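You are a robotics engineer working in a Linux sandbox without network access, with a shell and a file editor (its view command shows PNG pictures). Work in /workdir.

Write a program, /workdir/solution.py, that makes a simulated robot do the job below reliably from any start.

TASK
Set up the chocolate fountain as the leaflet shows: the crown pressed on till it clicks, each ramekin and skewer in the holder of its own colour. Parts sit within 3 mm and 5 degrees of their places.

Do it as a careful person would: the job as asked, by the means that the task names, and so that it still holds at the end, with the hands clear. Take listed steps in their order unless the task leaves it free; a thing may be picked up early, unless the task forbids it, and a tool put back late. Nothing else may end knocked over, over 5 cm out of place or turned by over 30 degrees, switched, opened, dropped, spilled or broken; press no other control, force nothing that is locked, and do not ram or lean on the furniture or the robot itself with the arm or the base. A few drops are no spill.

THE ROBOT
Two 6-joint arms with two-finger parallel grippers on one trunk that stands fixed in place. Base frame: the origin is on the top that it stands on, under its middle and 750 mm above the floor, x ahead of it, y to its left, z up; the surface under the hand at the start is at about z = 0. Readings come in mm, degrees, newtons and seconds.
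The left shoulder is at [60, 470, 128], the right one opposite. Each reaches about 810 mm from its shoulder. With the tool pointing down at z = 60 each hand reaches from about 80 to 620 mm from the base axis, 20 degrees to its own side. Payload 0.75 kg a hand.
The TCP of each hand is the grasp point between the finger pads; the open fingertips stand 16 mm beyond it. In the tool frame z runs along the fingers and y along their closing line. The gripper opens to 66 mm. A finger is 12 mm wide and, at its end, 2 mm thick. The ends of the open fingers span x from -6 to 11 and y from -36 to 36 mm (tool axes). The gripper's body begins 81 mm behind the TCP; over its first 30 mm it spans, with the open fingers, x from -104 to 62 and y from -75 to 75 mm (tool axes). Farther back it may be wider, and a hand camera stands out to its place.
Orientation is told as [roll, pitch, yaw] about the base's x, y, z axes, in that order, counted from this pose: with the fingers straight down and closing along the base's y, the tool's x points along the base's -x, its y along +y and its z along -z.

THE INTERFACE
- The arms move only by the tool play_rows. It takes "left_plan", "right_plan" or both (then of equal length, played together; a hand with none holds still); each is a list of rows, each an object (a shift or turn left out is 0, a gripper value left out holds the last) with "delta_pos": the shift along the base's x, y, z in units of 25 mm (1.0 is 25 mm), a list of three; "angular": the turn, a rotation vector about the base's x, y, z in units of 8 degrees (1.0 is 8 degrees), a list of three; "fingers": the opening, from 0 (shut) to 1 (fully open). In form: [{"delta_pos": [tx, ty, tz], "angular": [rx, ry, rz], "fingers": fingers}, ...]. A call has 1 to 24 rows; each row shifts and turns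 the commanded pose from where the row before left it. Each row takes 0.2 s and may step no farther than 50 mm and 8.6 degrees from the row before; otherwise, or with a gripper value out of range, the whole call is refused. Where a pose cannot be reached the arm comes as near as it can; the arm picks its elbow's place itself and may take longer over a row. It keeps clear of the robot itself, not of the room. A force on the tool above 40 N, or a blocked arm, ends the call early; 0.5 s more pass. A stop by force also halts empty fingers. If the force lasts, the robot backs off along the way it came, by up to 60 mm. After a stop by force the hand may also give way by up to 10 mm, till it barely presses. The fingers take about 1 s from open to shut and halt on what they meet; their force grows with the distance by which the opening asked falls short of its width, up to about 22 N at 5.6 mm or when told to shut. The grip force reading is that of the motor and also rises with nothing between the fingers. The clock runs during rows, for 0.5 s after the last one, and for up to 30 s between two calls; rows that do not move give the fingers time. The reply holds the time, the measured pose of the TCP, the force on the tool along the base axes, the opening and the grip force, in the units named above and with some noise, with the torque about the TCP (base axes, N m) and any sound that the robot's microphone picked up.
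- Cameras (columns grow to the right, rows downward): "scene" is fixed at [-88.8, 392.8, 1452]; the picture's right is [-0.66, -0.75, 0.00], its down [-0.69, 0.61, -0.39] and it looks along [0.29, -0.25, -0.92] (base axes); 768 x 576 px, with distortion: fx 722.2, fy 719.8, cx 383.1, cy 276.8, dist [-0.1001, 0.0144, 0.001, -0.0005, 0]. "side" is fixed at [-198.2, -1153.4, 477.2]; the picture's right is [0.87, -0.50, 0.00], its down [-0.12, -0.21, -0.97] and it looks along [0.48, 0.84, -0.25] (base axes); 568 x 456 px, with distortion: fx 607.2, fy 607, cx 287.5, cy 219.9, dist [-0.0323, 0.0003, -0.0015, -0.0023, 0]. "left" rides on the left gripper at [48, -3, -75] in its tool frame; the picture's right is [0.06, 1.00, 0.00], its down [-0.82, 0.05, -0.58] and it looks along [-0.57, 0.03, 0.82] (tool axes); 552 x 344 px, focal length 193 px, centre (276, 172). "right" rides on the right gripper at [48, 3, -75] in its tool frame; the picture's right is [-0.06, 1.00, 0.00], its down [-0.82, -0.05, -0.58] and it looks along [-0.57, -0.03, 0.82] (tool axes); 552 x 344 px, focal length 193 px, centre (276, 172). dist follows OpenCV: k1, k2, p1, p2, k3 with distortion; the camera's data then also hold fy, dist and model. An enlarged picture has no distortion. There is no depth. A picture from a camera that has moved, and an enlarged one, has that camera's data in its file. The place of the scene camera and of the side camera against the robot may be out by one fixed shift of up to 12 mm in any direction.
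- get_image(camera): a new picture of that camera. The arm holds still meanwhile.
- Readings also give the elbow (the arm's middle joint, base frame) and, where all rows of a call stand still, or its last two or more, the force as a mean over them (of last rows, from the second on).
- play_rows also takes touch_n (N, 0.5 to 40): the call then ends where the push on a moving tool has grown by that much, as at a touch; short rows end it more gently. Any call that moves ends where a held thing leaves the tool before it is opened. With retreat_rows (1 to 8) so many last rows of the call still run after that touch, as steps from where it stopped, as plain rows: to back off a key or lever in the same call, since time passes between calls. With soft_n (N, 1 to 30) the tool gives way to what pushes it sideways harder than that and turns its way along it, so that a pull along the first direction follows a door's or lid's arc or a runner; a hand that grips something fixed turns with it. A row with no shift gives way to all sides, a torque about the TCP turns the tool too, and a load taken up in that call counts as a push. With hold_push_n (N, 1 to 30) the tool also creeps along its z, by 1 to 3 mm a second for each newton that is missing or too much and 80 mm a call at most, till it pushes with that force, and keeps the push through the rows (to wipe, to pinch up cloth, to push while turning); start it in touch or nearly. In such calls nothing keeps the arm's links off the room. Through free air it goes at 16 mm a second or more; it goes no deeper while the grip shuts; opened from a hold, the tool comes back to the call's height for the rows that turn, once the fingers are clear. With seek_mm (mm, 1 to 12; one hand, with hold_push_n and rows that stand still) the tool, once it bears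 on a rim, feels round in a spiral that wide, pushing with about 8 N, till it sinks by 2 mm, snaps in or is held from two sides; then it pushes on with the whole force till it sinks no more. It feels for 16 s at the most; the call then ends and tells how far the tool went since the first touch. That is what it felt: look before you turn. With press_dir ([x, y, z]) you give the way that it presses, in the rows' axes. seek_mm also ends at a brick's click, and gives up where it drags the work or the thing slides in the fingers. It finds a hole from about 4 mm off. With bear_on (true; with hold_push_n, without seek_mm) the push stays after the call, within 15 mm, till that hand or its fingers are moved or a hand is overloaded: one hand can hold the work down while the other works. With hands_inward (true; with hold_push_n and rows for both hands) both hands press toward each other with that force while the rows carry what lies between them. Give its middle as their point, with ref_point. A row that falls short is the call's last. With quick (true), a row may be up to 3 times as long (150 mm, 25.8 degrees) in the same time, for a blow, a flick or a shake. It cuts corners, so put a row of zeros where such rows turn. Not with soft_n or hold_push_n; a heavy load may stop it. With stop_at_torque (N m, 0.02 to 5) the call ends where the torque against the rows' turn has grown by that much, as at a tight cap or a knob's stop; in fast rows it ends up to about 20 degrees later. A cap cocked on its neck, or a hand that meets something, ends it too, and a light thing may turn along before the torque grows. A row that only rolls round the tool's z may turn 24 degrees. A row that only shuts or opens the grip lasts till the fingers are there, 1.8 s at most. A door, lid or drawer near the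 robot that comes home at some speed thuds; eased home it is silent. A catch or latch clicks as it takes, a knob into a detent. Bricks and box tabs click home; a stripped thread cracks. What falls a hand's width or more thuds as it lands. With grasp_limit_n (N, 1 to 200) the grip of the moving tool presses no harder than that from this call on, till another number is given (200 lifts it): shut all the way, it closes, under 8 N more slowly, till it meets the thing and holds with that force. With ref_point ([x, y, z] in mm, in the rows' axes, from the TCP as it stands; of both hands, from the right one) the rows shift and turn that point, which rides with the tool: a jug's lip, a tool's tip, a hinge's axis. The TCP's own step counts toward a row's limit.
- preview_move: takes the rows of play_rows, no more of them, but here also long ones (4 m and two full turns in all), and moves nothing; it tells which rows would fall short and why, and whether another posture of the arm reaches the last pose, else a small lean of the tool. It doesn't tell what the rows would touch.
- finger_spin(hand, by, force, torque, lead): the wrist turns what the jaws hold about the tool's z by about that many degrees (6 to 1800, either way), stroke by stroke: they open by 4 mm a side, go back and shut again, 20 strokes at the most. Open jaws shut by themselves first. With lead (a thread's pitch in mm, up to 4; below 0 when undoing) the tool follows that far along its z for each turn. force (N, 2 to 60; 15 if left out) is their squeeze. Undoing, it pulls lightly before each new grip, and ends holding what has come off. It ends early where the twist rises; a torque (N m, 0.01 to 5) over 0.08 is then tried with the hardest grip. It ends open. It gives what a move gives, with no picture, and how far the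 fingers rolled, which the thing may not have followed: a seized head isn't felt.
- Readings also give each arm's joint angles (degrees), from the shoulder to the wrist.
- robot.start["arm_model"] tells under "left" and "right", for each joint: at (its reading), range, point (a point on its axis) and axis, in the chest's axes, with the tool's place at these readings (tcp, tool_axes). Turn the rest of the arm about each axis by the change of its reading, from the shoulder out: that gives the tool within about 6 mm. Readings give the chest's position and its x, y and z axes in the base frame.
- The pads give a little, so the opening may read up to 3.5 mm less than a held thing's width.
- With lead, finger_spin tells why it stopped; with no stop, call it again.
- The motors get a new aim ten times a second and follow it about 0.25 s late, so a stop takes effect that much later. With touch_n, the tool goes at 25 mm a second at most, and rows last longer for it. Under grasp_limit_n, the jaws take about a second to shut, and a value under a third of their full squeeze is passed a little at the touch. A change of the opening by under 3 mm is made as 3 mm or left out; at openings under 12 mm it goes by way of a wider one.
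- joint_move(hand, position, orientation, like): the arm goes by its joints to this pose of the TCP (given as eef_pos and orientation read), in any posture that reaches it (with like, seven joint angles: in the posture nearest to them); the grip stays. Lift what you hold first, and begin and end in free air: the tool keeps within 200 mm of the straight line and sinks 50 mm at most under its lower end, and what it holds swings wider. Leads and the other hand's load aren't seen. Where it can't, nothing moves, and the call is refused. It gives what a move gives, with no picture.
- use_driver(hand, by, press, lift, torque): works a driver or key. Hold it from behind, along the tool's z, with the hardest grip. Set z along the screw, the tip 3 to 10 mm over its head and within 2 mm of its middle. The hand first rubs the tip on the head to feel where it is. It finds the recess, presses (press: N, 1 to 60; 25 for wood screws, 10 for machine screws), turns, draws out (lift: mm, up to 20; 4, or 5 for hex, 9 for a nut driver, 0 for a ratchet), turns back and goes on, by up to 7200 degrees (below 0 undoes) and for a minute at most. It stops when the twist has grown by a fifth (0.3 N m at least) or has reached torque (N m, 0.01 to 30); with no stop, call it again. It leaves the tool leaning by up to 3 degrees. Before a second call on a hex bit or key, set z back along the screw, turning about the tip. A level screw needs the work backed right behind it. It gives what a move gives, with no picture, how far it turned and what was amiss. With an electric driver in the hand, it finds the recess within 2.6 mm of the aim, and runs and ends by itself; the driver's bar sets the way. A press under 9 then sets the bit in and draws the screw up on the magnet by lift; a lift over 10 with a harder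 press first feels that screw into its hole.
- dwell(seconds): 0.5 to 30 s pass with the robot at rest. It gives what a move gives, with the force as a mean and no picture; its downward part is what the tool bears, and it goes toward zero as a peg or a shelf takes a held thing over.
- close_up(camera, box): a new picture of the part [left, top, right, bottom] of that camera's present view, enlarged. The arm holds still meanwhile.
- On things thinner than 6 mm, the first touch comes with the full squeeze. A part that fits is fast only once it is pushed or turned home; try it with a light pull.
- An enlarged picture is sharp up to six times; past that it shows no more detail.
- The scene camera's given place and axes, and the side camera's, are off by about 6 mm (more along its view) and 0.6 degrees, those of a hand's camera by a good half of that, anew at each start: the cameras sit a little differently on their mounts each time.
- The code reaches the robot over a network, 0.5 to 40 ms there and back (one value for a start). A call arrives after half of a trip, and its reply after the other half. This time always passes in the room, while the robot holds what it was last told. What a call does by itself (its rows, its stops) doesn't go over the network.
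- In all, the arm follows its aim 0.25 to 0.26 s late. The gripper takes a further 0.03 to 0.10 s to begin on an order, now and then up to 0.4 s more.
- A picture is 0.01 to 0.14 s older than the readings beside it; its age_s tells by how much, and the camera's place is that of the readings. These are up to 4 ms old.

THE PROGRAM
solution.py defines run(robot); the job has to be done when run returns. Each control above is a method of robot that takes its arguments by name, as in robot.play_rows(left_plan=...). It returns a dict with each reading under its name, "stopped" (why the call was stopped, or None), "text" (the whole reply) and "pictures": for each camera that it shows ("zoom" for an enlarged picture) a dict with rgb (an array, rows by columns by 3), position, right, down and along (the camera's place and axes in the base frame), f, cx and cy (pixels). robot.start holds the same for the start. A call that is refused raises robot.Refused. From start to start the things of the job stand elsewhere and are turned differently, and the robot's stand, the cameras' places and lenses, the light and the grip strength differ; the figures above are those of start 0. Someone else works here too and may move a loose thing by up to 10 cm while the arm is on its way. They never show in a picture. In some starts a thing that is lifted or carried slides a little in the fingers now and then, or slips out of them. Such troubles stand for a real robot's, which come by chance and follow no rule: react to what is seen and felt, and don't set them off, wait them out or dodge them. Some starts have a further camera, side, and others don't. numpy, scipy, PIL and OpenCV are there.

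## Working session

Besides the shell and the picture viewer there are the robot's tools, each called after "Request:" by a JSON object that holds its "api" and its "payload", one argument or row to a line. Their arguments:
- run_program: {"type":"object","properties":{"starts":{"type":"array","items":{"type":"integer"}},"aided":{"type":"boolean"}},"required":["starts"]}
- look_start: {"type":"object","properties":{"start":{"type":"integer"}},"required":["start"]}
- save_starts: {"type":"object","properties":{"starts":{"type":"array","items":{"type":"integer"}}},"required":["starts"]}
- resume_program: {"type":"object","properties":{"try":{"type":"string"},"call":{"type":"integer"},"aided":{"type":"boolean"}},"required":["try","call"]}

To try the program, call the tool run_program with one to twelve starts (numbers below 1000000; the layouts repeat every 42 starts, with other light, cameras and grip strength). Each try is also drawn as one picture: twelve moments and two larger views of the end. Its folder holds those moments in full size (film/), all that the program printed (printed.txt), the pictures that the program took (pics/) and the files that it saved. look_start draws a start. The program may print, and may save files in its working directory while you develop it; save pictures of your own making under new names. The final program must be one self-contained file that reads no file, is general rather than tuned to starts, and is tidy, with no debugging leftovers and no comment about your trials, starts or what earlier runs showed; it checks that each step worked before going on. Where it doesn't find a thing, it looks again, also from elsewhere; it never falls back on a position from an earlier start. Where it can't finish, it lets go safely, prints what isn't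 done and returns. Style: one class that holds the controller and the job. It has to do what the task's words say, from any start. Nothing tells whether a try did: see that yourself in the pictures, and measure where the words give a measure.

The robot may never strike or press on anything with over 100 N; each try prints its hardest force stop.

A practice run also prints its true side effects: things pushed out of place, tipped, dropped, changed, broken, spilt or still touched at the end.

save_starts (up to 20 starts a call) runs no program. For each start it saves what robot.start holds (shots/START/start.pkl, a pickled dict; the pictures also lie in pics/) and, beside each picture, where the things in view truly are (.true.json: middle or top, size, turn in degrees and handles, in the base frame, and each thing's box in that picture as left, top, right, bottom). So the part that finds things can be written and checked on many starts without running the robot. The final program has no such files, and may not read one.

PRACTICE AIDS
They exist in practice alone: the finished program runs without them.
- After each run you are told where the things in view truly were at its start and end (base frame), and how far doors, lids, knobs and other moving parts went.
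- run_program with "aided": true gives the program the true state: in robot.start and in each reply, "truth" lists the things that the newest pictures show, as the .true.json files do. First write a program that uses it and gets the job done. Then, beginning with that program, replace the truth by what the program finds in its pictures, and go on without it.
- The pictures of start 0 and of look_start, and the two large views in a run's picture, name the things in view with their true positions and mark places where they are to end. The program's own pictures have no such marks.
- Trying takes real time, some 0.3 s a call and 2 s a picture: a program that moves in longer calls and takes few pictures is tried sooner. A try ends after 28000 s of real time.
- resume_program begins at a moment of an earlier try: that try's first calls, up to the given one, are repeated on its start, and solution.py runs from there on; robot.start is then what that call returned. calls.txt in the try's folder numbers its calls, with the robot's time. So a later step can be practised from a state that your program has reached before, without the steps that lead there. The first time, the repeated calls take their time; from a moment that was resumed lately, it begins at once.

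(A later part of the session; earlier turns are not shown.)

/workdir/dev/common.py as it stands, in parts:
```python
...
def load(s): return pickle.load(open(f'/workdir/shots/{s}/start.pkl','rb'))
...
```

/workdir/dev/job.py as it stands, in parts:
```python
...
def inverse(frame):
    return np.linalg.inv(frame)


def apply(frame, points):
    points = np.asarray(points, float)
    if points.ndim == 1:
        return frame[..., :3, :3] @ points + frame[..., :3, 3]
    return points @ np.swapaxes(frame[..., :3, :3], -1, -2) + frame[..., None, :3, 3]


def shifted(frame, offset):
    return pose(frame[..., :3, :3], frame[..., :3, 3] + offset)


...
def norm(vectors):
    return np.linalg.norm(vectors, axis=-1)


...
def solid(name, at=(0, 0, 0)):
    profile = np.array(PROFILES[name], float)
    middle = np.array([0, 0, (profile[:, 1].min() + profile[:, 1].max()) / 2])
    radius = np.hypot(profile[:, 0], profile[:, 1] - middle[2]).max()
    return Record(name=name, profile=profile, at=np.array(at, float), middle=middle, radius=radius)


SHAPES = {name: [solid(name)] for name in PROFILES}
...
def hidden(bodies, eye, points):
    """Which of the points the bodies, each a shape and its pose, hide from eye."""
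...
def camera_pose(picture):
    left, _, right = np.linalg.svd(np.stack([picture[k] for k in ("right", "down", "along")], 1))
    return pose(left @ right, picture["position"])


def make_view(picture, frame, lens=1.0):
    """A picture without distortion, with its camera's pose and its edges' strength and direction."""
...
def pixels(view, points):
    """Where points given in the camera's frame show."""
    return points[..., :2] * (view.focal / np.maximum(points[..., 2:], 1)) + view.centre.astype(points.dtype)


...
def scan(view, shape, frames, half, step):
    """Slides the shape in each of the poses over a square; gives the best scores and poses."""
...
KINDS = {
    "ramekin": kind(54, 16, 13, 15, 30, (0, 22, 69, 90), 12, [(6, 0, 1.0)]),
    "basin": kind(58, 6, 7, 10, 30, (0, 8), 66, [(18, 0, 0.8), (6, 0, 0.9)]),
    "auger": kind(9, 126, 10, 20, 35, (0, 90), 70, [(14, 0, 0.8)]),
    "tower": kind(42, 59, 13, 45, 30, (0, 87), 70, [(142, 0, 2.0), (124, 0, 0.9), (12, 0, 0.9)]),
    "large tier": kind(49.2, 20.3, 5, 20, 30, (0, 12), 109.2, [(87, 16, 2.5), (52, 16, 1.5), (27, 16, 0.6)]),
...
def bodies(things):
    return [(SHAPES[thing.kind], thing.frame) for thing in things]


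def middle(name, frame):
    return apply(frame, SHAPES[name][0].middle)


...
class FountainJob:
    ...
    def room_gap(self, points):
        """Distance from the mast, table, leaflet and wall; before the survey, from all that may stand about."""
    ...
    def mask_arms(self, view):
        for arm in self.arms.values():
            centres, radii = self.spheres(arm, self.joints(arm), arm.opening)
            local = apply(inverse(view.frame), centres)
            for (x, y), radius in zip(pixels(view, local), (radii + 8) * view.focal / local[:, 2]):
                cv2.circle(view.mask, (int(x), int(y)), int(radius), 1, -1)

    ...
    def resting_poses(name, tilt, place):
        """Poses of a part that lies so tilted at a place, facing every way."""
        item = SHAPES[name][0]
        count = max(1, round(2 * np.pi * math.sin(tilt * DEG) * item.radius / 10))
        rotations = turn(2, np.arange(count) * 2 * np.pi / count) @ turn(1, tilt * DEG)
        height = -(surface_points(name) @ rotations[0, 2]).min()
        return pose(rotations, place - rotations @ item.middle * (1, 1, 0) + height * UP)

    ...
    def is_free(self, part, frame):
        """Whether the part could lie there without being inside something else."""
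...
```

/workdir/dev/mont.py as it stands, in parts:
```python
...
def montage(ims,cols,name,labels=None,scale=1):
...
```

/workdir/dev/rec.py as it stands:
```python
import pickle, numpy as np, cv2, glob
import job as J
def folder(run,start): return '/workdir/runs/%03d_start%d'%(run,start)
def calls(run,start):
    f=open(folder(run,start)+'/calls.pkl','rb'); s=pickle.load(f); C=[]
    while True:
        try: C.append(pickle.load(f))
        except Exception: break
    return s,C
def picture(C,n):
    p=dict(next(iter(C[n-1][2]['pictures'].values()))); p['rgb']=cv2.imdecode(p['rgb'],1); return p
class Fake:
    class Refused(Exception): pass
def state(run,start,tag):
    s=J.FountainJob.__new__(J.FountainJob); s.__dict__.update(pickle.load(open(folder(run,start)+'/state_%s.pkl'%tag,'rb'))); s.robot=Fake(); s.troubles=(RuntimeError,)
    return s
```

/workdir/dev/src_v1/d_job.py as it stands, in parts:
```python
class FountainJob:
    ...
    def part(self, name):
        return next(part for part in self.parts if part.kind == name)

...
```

View /workdir/dev/m.png

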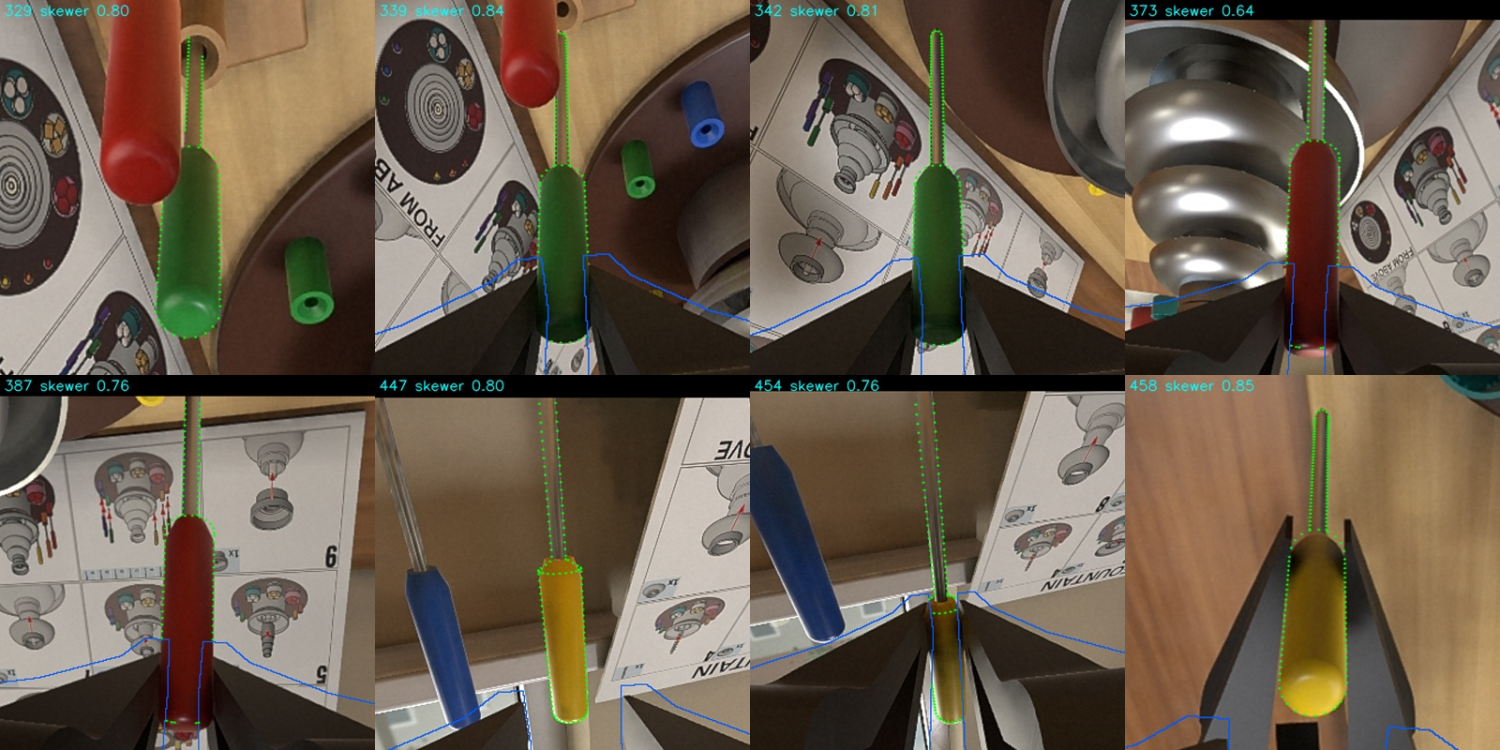

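```bash
cd /workdir/dev; cat mont.py dbg.py replay.py; sed -n '/CAL base/,/INSTALL/p' ../runs/017_start13/log.txt | cut -c1-150 | head -70; python - <<'E'
import json
for s in (13,27):
    t=json.load(open('/workdir/shots/%d/pics/000_scene.true.json'%s)) if 0 else None
import glob; print(glob.glob('/workdir/shots/13/*')+glob.glob('/workdir/shots/13/pics/*'))
E
```

```text
import sys,pickle,numpy as np,cv2
def montage(ims,cols,name,labels=None,scale=1):
    h=max(i.shape[0] for i in ims); w=max(i.shape[1] for i in ims); rows=-(-len(ims)//cols)
    M=np.zeros((h*rows,w*cols,3),np.uint8)
    for k,i in enumerate(ims):
        i=np.ascontiguousarray(i).copy()
        if labels: cv2.putText(i,str(labels[k]),(5,18),0,0.55,(0,255,255),1,cv2.LINE_AA)
        M[k//cols*h:k//cols*h+i.shape[0],k%cols*w:k%cols*w+i.shape[1]]=i
    if scale!=1: M=cv2.resize(M,None,fx=scale,fy=scale,interpolation=cv2.INTER_AREA)
    cv2.imwrite(name,M[...,::-1])
import job as J, cv2, numpy as np
from mont import montage
np.set_printoptions(precision=2, suppress=True, linewidth=170)
def overlay(v,bodies,others=(),size=380,pad=25,ghost=None):
    e=J.visible_edges(v,bodies,others,gap=5,most=500)
    if not len(e.points): return cv2.resize(v.rgb,(size,size))
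    u=J.pixels(v,e.points); c=(u.min(0)+u.max(0))/2; h=(u.max(0)-u.min(0)).max()/2+pad; s=size/2/h
    A=np.array([[s,0,size/2-s*c[0]],[0,s,size/2-s*c[1]]]); rgb=v.rgb.copy(); m=cv2.morphologyEx(v.mask,cv2.MORPH_GRADIENT,np.ones((2,2)))>0; rgb[m]=(0,90,255)
    im=cv2.warpAffine(rgb,A,(size,size),flags=cv2.INTER_CUBIC)
    for p in u*s+A[:,2]: cv2.circle(im,tuple(np.rint(p*16).astype(int).tolist()),11,(0,255,0),-1,cv2.LINE_AA,4)
    return im
"""Replays recorded replies into the job's code from a saved state, to collect the views that it fitted."""
from rec import *
class Replay:
    class Refused(Exception): pass
    def __init__(s,C,n): s.C,s.n=C,n
    def __getattr__(s,name):
        def call(**kw):
            k,_,r=s.C[s.n]
            if k!=name: raise RuntimeError('diverged %d %s %s'%(s.n,k,name))
            s.n+=1; r=dict(r)
            if r.get('pictures'): r['pictures']={'zoom':picture(s.C,s.n)}
            return r
        return call
  36 CAL base [349.3  68.8  12. ] t0.0 69s
  38   travel right [-50. -15.  85.   0. 100.   0.] err [ 0.5 -1.   0.4]
  39    locate register_scene plate score 0.83 n 600 [6.3 9.7 6.1] [ 0.29 -0.04  0.5 ] sd [0.24 0.11 0.63]
  51    fit find_rack scene skewer 0.88 n92 [ 456.9 -109.6   26.7] t1.8 moved [-0.1 -0.1 -0.1] 0.6deg
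  51    fit find_rack scene skewer 0.73 n91 [ 457.4 -148.6   25.6] t2.4 moved [ 0.5  3.8 -0.4] 3.4deg
  51    fit find_rack scene skewer 0.81 n94 [ 456.5 -188.1   25.2] t1.1 moved [ 0.6 -0.   0.2] 0.3deg
  51    fit find_rack scene skewer 0.85 n94 [ 457.6 -227.7   23.5] t3.3 moved [-1.1  0.5 -0.7] 3.2deg
  51    fit find_rack scene skewer 0.74 n96 [ 456.3 -266.1   23.6] t1.4 moved [2.3 2.4 0.4] 2.7deg
  51    fit find_rack scene skewer 0.84 n93 [ 457.1 -306.2   22. ] t3.0 moved [-0.7  0.2 -0.4] 2.9deg
  52    fit search scene basin 0.79 n600 [410.4 305.9  10.5] t0.0 moved [-0.1 -0.1  0.4] 0.0deg
  53    fit search scene large tier 0.80 n341 [236.1 473.4   9.2] t10.0 moved [-0.2 -0.2  0.6] 0.2deg
  54    fit search scene medium tier 0.90 n312 [258.8 281.4  11.6] t0.2 moved [-0.1 -0.1  0.6] 0.1deg
  55    fit search scene small tier 0.83 n257 [ 360.6 -219.1   11.6] t0.1 moved [ 0.2 -0.1 -0.5] 0.3deg
  56    fit search scene tower 0.78 n600 [ 362.1 -131.4   10.5] t0.2 moved [-0.4  0.1  1.3] 0.1deg
  57    fit search scene auger 0.79 n288 [455.6 444.1  14.1] t1.0 moved [-0.9 -0.9  4.1] 0.5deg
  58    fit search scene ramekin 0.95 n215 [ 264.  -226.8   12. ] t0.5 moved [-0.3  0.3  1.2] 0.2deg
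  59    fit search scene ramekin 0.93 n212 [ 228.7 -309.9   11. ] t0.5 moved [-0.3  0.4  1.7] 0.1deg
  60    fit search scene ramekin 0.33 n204 [ 363.9 -359.7    9.4] t1.7 moved [-1.   1.6 -0.9] 3.0deg
  61    fit search scene ramekin 0.53 n169 [483.6  21.9  26.8] t65.7 moved [ 0.1 -0.2 -0.1] 0.3deg
  61   not genuine ramekin 0.53 [483.6  21.9  26.8] t65.7
  62    fit search scene ramekin 0.55 n169 [481.9 116.9  32.2] t66.0 moved [-1.8 -0.4  4.2] 0.3deg
  62   not genuine ramekin 0.55 [481.9 116.9  32.2] t66.0
  63    fit search scene ramekin 0.44 n235 [ 365.6 -349.8   12.8] t29.1 moved [ 1.3 -0.4 -2.9] 1.3deg
  64    fit search scene ramekin 0.43 n235 [ 383.1 -397.6   27.7] t72.4 moved [-1.4 -1.7 -2.7] 0.6deg
  65    fit search scene crown 0.32 n308 [ 369.4 -358.9   15.6] t10.7 moved [-1.8  1.4  2.9] 5.4deg
  66    fit search scene crown 0.77 n297 [ 364.1 -351.8   28.4] t26.0 moved [-3.7  3.3 10.4] 0.5deg
  66 SURVEY rack [ 455.7 -207.2    0. ] t0.0 138s
  66    ramekin (array([ 264., -227.,   34.]), 1) [0.36 0.33 0.3 ] 1
  66    ramekin (array([ 228., -310.,   33.]), 1) [0.18 0.42 0.4 ] 2
  66    ramekin None None None
  66    basin (array([410., 305.,  32.]), 0)  None
  66    auger (array([456., 445.,  85.]), 1)  None
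  66    tower (array([ 361., -131.,   77.]), 0)  None
  66    large tier (array([235., 475.,  24.]), 10)  None
  66    medium tier (array([259., 281.,  26.]), 0)  None
  66    small tier (array([ 360., -219.,   25.]), 0)  None
  66    crown (array([ 371., -364.,   21.]), 26)  None
  66    skewer (array([ 456., -111.,   91.]), 2) [0.25 0.53 0.23] 3
  66    skewer (array([ 456., -146.,   90.]), 2) [0.68 0.18 0.14] 0
  66    skewer (array([ 456., -189.,   89.]), 1) [0.38 0.21 0.42] 5
  66    skewer (array([ 454., -228.,   87.]), 3) [0.51 0.4  0.09] 2
  66    skewer (array([ 457., -265.,   88.]), 1) [0.22 0.29 0.48] 4
  66    skewer (array([ 454., -306.,   86.]), 3) [0.6  0.31 0.09] 1
  66 INSTALL ramekin [ 264.  -226.8   12. ] t0.5 138s
['/workdir/shots/13/start.pkl', '/workdir/shots/13/pics', '/workdir/shots/13/pics/000_scene.png', '/workdir/shots/13/pics/000_left.json', '/workdir/shots/13/pics/000_left.png', '/workdir/shots/13/pics/000_side.true.json', '/workdir/shots/13/pics/000_scene.json', '/workdir/shots/13/pics/000_scene.true.json', '/workdir/shots/13/pics/000_right.true.json', '/workdir/shots/13/pics/000_right.png', '/workdir/shots/13/pics/000_left.true.json', '/workdir/shots/13/pics/000_side.json', '/workdir/shots/13/pics/000_right.json', '/workdir/shots/13/pics/000_side.png']
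```

```bash
cd /workdir/dev; cat > t26.py <<'E'
import sys; from rec import *; from mont import montage
run,start=int(sys.argv[1]),int(sys.argv[2]); s,C=calls(run,start)
ims=[picture(C,int(n))['rgb'] for n in sys.argv[4:]]
cols=int(sys.argv[3]); montage(ims,cols,'m.png',scale=min(1,1500/ims[0].shape[1]/cols))
E
python - <<'E'
from rec import *
s,C=calls(17,13)
for i,(n,k,r) in enumerate(C[:60]): 
    if n=='close_up' and k['camera']=='scene': print(i+1,np.round(k['box']),end='; ')
E
```

```text
4 [237.  70. 640. 373.]; 5 [ 97.  65. 498. 366.]; 6 [200. 119. 465. 318.]; 39 [213. 128. 464. 316.]; 40 [487. 196. 766. 405.]; 41 [346. 190. 627. 401.]; 42 [200. 185. 482. 396.]; 43 [ 61. 180. 341. 390.]; 44 [  0. 176. 277. 384.]; 45 [487.  67. 753. 266.]; 46 [354.  60. 621. 260.]; 47 [216.  56. 481. 255.]; 48 [ 84.  53. 347. 249.]; 49 [  0.  52. 258. 245.]; 50 [361.  46. 640. 254.]; 51 [425.  95. 571. 205.]; 52 [136. 125. 272. 228.]; 53 [ 42. 222. 170. 318.]; 54 [148. 214. 276. 310.]; 55 [429. 170. 557. 266.]; 56 [383. 156. 511. 252.]; 57 [ 61.  93. 189. 189.]; 58 [436. 219. 564. 315.]; 59 [483. 241. 611. 337.]; 60 [510. 168. 638. 264.]; 
```

```bash
cd /workdir/dev; python - <<'E'
from rec import *; from mont import montage
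s,C=calls(17,13); a=[picture(C,n)['rgb'] for n in (41,45)]
s,C=calls(17,27); 
idx=[i+1 for i,(n,k,r) in enumerate(C[:60]) if n=='close_up' and k['camera']=='scene']; print(idx)
a+=[picture(C,n)['rgb'] for n in (idx[4],idx[9])]
montage(a,2,'m.png')
E
cat ../shots/13/pics/000_scene.true.json | head -c 1500
```

```text
[4, 5, 6, 39, 40, 41, 42, 43, 44, 45, 46, 47, 48, 49, 50, 51, 52, 53, 54, 55, 56, 57, 58, 59, 60]
{"time_s": 0.0, "things": [{"name": "fountain base", "centre": [347.0, 71.0, 54.0], "size": [276.0, 276.0, 84.0], "yaw": -90.0, "tilt": 0, "foot_top_z": [12.0, 96.0], "box": [256, 154, 411, 292]}, {"name": "fountain basin", "centre": [406.0, 308.0, 32.0], "size": [152.0, 152.0, 40.0], "yaw": -90.0, "tilt": 0, "foot_top_z": [12.0, 52.0], "box": [159, 134, 246, 215]}, {"name": "auger", "centre": [447.0, 443.0, 95.0], "size": [21.0, 21.0, 142.0], "yaw": -90.0, "tilt": 0, "foot_top_z": [24.0, 166.0], "box": [103, 119, 143, 162]}, {"name": "fountain tower", "centre": [360.0, -129.0, 77.0], "size": [48.0, 48.0, 130.0], "yaw": -90.0, "tilt": 0, "foot_top_z": [12.0, 142.0], "box": [432, 182, 462, 228]}, {"name": "large tier", "centre": [230.0, 477.0, 24.0], "size": [114.0, 111.0, 29.0], "yaw": 131.0, "tilt": 10, "foot_top_z": [-1.0, 49.0]}, {"name": "medium tier", "centre": [255.0, 283.0, 25.0], "size": [90.0, 88.0, 26.0], "yaw": -90.0, "tilt": 0, "foot_top_z": [12.0, 38.0], "box": [188, 239, 237, 286]}, {"name": "small tier", "centre": [360.0, -217.0, 24.0], "size": [68.0, 66.0, 24.0], "yaw": -90.0, "tilt": 0, "foot_top_z": [12.0, 36.0], "box": [474, 200, 512, 236]}, {"name": "strawberry ramekin", "centre": [155.0, -126.0, 27.0], "size": [54.0, 54.0, 43.0], "yaw": 92.0, "tilt": 90, "foot_top_z": [-11.0, 64.0], "box": [425, 312, 456, 341]}, {"name": "sponge ramekin", "centre":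 [263.0, -225.0, 34.0], "size": [54.0, 54.0, 43.0], "yaw": -160.0, "tilt": 0, "foot_top_z": [12.0, 55.0], "bo
```

View /workdir/dev/m.png

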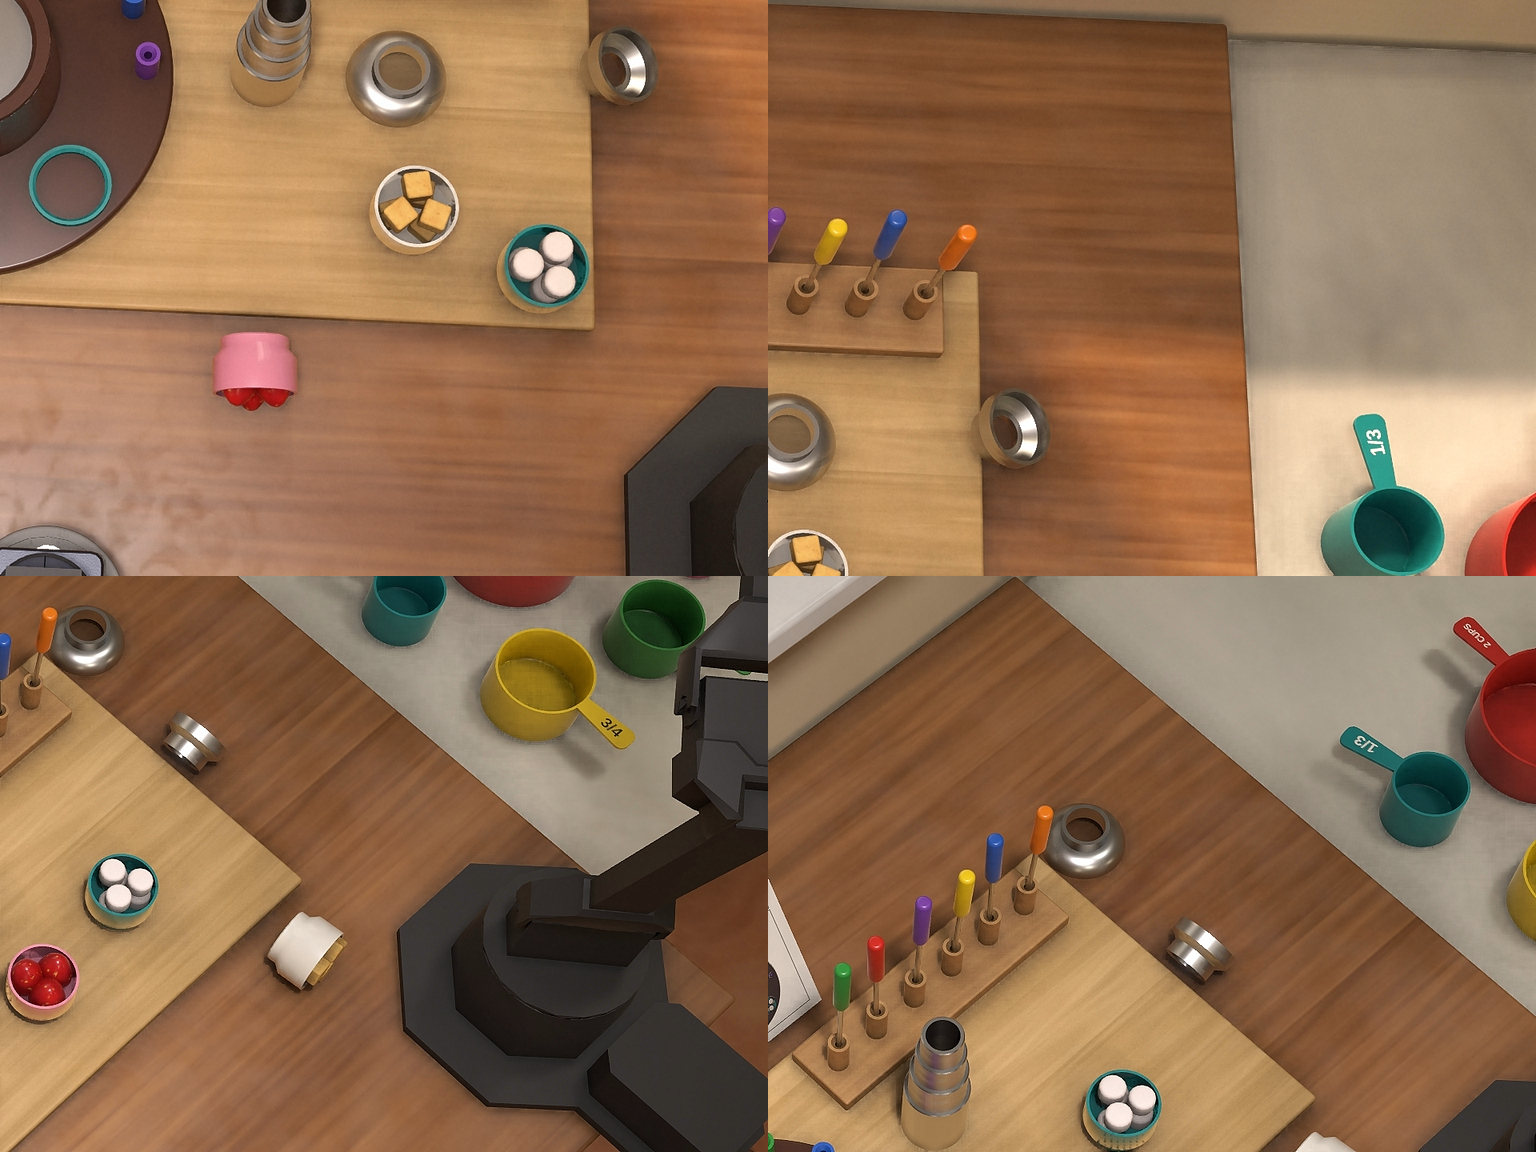

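```bash
cd /workdir/dev; ls ../runs/017_start13/state* | head -3; cat > t27.py <<'E'
from rec import *; import dbg, time
def tiles(run,start):
    s0,C=calls(run,start); import glob
    tag=sorted(glob.glob(folder(run,start)+'/state_*.pkl'))[0].split('state_')[1][:-4]
    s=state(run,start,tag)
    idx=[i+1 for i,(n,k,r) in enumerate(C[:80]) if n=='close_up' and k['camera']=='scene']
    first=[i for i in idx if i>20][1]
    out=[]
    s.reading=C[first-3][2]
    for place,n in zip(J.WORKSPACE,range(first,first+10)):
        p=picture(C,n); v=J.make_view(p,s.scene_fix@J.camera_pose(p)); s.mask_arms(v); v.camera='scene'; out.append((place,v))
    return s,out
if __name__=='__main__':
  for start,name,true in ((13,'ramekin',(155,-126)),(27,'crown',(400,-400))):
    s,T=tiles(17,start); part=[p for p in s.parts if p.kind==name][-1]; part.frame=None
    found=[]
    t=time.time()
    for tilt in J.KINDS[name].rests:
        for place,view in T:
            found+=J.scan(view,J.SHAPES[name],s.resting_poses(name,tilt,place-5*J.UP*(tilt>0)),J.CELL,5)
    print(time.time()-t)
    found.sort(key=lambda h:-h[0]); found=[h for h in found if s.is_free(part,h[1])]
    for i,(sc,F) in enumerate(found[:400]):
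        m=J.middle(name,F)
        if i<12 or J.norm(m[:2]-true)<45 and i<400: print(i,'%.2f'%sc,m.round(),np.degrees(np.arccos(F[2,2])).round(),F[:2,2].round(2),'*' if J.norm(m[:2]-true)<45 else '')
E
python t27.py | head -70; python - <<'E'
from mont import montage; import cv2
montage([cv2.imread('/workdir/shots/%d/pics/000_scene.png'%s)[...,::-1] for s in range(42)],7,'/workdir/dev/m.png',labels=list(range(42)),scale=.3)
E
```

```text
../runs/017_start13/state_0066.pkl
../runs/017_start13/state_0089.pkl
../runs/017_start13/state_0109.pkl
4.111329793930054
0 0.36 [ 153. -127.   34.] 0.0 [0. 0.] *
1 0.34 [ 483. -257.   34.] 90.0 [-0.4  -0.92] 
2 0.34 [ 378. -137.   35.] 22.0 [-0.34  0.16] 
3 0.34 [438. 393.  35.] 69.0 [0.16 0.92] 
4 0.33 [ 483. -137.   34.] 90.0 [0.25 0.97] 
5 0.33 [ 158. -127.   35.] 22.0 [-0.34  0.16] *
6 0.32 [ 483. -217.   34.] 90.0 [-0.4  -0.92] 
7 0.31 [ 483. -177.   34.] 90.0 [-0.4  -0.92] 
8 0.30 [ 153. -132.   35.] 22.0 [-0.08  0.37] *
9 0.30 [503.  23.  35.] 69.0 [0.93 0.  ] 
10 0.29 [503. 118.  35.] 69.0 [0.93 0.  ] 
11 0.28 [ 273. -247.   35.] 69.0 [-0.47  0.81] 
13 0.28 [ 158. -122.   35.] 22.0 [-0.34 -0.16] *
20 0.27 [ 148. -132.   35.] 22.0 [0.23 0.29] *
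26 0.25 [ 153. -122.   35.] 22.0 [-0.08 -0.37] *
28 0.25 [ 148. -122.   35.] 22.0 [ 0.23 -0.29] *
49 0.23 [ 163. -132.   34.] 90.0 [1. 0.] *
51 0.23 [ 158. -127.   35.] 69.0 [-0.93  0.  ] *
53 0.23 [ 148. -127.   35.] 22.0 [0.37 0.  ] *
68 0.22 [ 153. -127.   34.] 90.0 [-0.99 -0.16] *
75 0.21 [ 158. -127.   35.] 69.0 [-0.47  0.81] *
90 0.20 [ 158. -127.   35.] 69.0 [-0.16  0.92] *
105 0.20 [ 158. -122.   35.] 69.0 [-0.47 -0.81] *
162 0.18 [ 153. -127.   34.] 90.0 [-0.99  0.16] *
175 0.18 [ 158. -127.   35.] 69.0 [-0.88  0.32] *
215 0.17 [ 158. -127.   34.] 90.0 [ 0.95 -0.32] *
244 0.16 [ 163. -117.   34.] 90.0 [0.25 0.97] *
253 0.16 [ 128. -127.   35.] 69.0 [0.93 0.  ] *
268 0.16 [ 168. -112.   34.] 90.0 [-0.08  1.  ] *
282 0.16 [ 158. -127.   35.] 69.0 [-0.88 -0.32] *
315 0.15 [ 163. -132.   34.] 90.0 [ 0.25 -0.97] *
327 0.15 [ 158. -127.   35.] 69.0 [0.16 0.92] *
348 0.15 [ 163. -132.   34.] 90.0 [-0.08 -1.  ] *
366 0.15 [ 158. -127.   35.] 69.0 [0.47 0.81] *
4.111019849777222
0 0.38 [433. 388.  29.] 68.0 [0.93 0.  ] 
1 0.38 [ 528. -157.   29.] 68.0 [0.93 0.  ] 
2 0.38 [533. 198.  29.] 68.0 [0.93 0.  ] 
3 0.37 [433. 388.  29.] 68.0 [0.93 0.  ] 
4 0.36 [533. 168.  29.] 68.0 [0.93 0.  ] 
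5 0.36 [198. 548.  32.] 90.0 [-0.77  0.64] 
6 0.36 [533. 168.  29.] 68.0 [0.93 0.  ] 
7 0.35 [508.  73.  29.] 68.0 [0.93 0.  ] 
8 0.35 [ 453. -167.   29.] 68.0 [0.93 0.  ] 
9 0.35 [533. 133.  29.] 68.0 [0.93 0.  ] 
10 0.34 [ 453. -337.   29.] 68.0 [0.93 0.  ] 
11 0.34 [ 453. -272.   29.] 68.0 [0.93 0.  ] 
23 0.30 [ 378. -417.   29.] 68.0 [ 0.09 -0.92] *
29 0.29 [ 383. -417.   27.] 25.0 [-0.3 -0.3] *
31 0.28 [ 378. -412.   27.] 25.0 [-0.   -0.42] *
38 0.27 [ 383. -412.   27.] 25.0 [-0.42  0.  ] *
46 0.26 [ 383. -427.   32.] 90.0 [-0.17  0.98] *
53 0.26 [ 383. -427.   29.] 68.0 [-0.25  0.89] *
65 0.25 [ 383. -417.   26.] 0.0 [0. 0.] *
72 0.25 [ 378. -422.   32.] 90.0 [0.17 0.98] *
79 0.24 [ 383. -412.   27.] 25.0 [-0.3  0.3] *
86 0.23 [ 383. -427.   29.] 68.0 [0.09 0.92] *
88 0.23 [ 378. -412.   32.] 90.0 [ 0.17 -0.98] *
93 0.23 [ 378. -417.   29.] 68.0 [-0.25 -0.89] *
112 0.22 [ 378. -417.   27.] 25.0 [0.   0.42] *
116 0.22 [ 383. -427.   32.] 90.0 [-0.5   0.87] *
122 0.21 [ 378. -417.   27.] 25.0 [ 0.3 -0.3] *
129 0.21 [ 378. -412.   32.] 90.0 [0.94 0.34] *
141 0.21 [ 388. -427.   29.] 68.0 [-0.56  0.74] *
162 0.20 [ 388. -417.   29.] 68.0 [-0.79  0.49] *
173 0.20 [ 378. -412.   32.] 90.0 [ 0.5  -0.87] *
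175 0.20 [ 378. -417.   27.] 25.0 [0.3 0.3] *
180 0.20 [ 378. -422.   29.] 68.0 [0.41 0.83] *
187 0.19 [ 383. -412.   32.] 90.0 [-0.17 -0.98] *
```

View /workdir/dev/m.png

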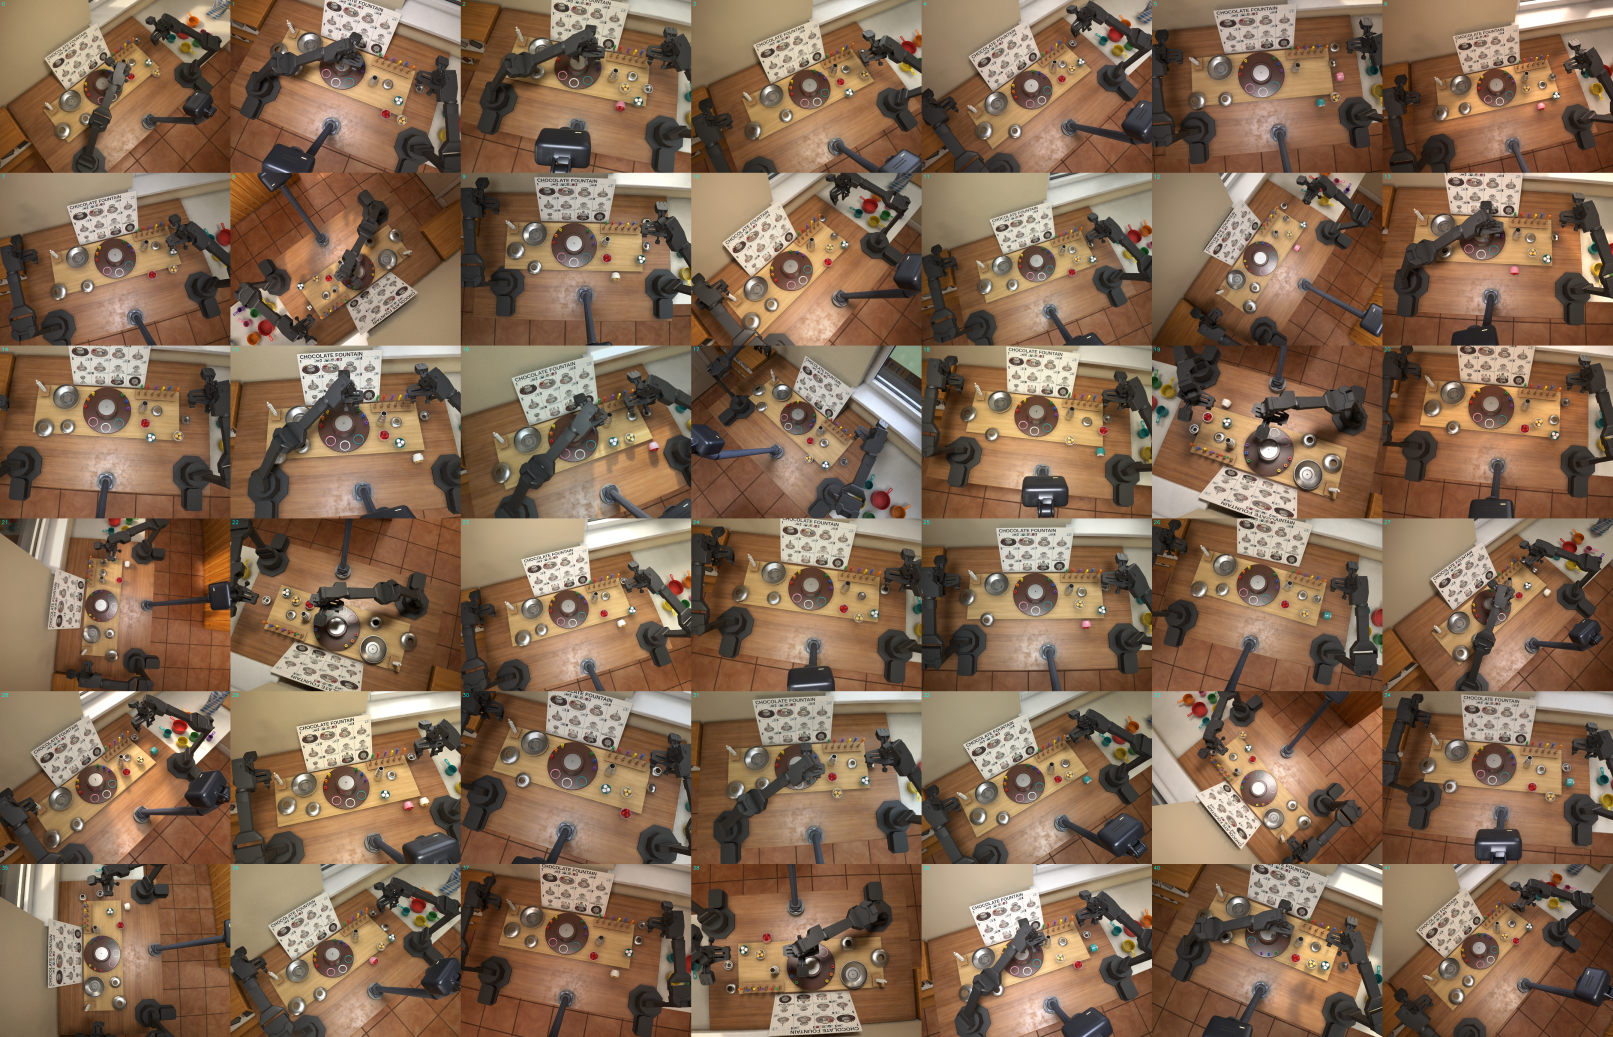

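```bash
cd /workdir/runs; grep -a -c "" */log.txt | tr '\n' ' '; echo; grep -a "left the tool\|slipped\|thud" */log.txt | cut -c1-170; ls 017_start4; cat 017_start4/printed.txt | tail -5
```

```text
014_start4/log.txt:356 015_start0/log.txt:644 015_start3/log.txt:171 015_start4/log.txt:427 015_start40/log.txt:208 015_start5/log.txt:122 015_start8/log.txt:444 016_start4/log.txt:3 017_start13/log.txt:397 017_start27/log.txt:514 017_start3/log.txt:672 017_start4/log.txt:506 017_start5/log.txt:504 017_start9/log.txt:1031 
015_start8/log.txt: 447 HEARD heard: thud, thud
017_start3/log.txt: 412 HEARD heard: thud
017_start9/log.txt: 580 STOP stopped in row 4 (left hand): the held thing left the tool; the commanded pose is now the measured one
017_start9/log.txt: 580 TROUBLE RuntimeError('the arm was stopped: stopped in row 4 (left hand): the held thing left the tool; the commanded pose is now the measured one'
017_start9/log.txt: 584 HEARD heard: thud
calls.pkl
calls.txt
film
film.png
fits
log.txt
pics
printed.txt
solution.py
state_0060.pkl
state_0081.pkl
state_0101.pkl
state_0121.pkl
state_0148.pkl
state_0170.pkl
state_0203.pkl
state_0233.pkl
state_0257.pkl
state_0281.pkl
state_0304.pkl
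state_0329.pkl
state_0370.pkl
state_0396.pkl
state_0439.pkl
state_0465.pkl
The fountain is set up.
```

```bash
cd /workdir/dev; cat > t28.py <<'E'
from t27 import *
from mont import montage
from scipy.ndimage import gaussian_filter
def rarity(s,view,place,known):
    ticks=np.arange(-J.CELL-30,J.CELL+31,2.0)
    grid=place+np.stack(np.broadcast_arrays(ticks[:,None],ticks,10),-1)
    points=grid.reshape(-1,3)
    where=J.pixels(view,J.apply(J.inverse(view.frame),grid)).astype(np.float32)
    logs=np.log(cv2.remap(cv2.GaussianBlur(view.rgb,(0,0),1.5),where,None,cv2.INTER_LINEAR)+12.0)
    covered=(cv2.remap(view.mask,where,None,cv2.INTER_NEAREST,borderValue=1)>0)|(J.hidden(known,view.frame[:3,3],points)|(s.room_gap(points+15*J.UP)<0)).reshape(grid.shape[:2])
    free=cv2.dilate(covered.astype(np.uint8),np.ones((5,5)))==0
    cells=np.clip(logs@np.array([[1,0,-0],[1,0,0],[1,0,0]])*0,0,1)
    f=np.stack([(logs[...,0]-logs[...,1])*20+24,(logs[...,1]-logs[...,2])*14+24,logs.mean(2)*4],-1)
    f=np.clip(f,0,47).astype(int); H=np.zeros((48,48,48)); np.add.at(H,tuple(f[free].T),1)
    H=gaussian_filter(H,0.8); d=H[tuple(np.moveaxis(f,-1,0))]
    r=free*60/(60+d)
    return np.exp(logs)-12,free,r
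if __name__=='__main__':
    ims=[]
    for start,ks in ((13,(1,5,7)),(27,(0,5,2))):
        s,T=tiles(17,start)
        known=[(J.SHAPES['base'][1:],s.base.frame),([J.solid('plate')],J.shifted(s.base.frame,-0*J.UP))]+J.bodies(s.fixtures[1:])+J.bodies([p for p in s.parts if p.frame is not None and p.kind in('skewer','tower','basin','auger')])
        for k in ks:
            t=time.time(); rgb,free,r=rarity(s,T[k][1],T[k][0],known); print(time.time()-t)
            b=cv2.GaussianBlur(r,(0,0),7)
            ims+=[np.hstack([(rgb*(0.5+0.5*free[...,None])).clip(0,255).astype(np.uint8),np.dstack([r*255]*3).astype(np.uint8),np.dstack([b*400]*3).clip(0,255).astype(np.uint8)])]
    montage(ims,2,'m.png',scale=1.6)
E
python t28.py
```

```text
0.04888653755187988
0.04687833786010742
0.051178932189941406
0.04360008239746094
0.04619479179382324
0.045716285705566406
```

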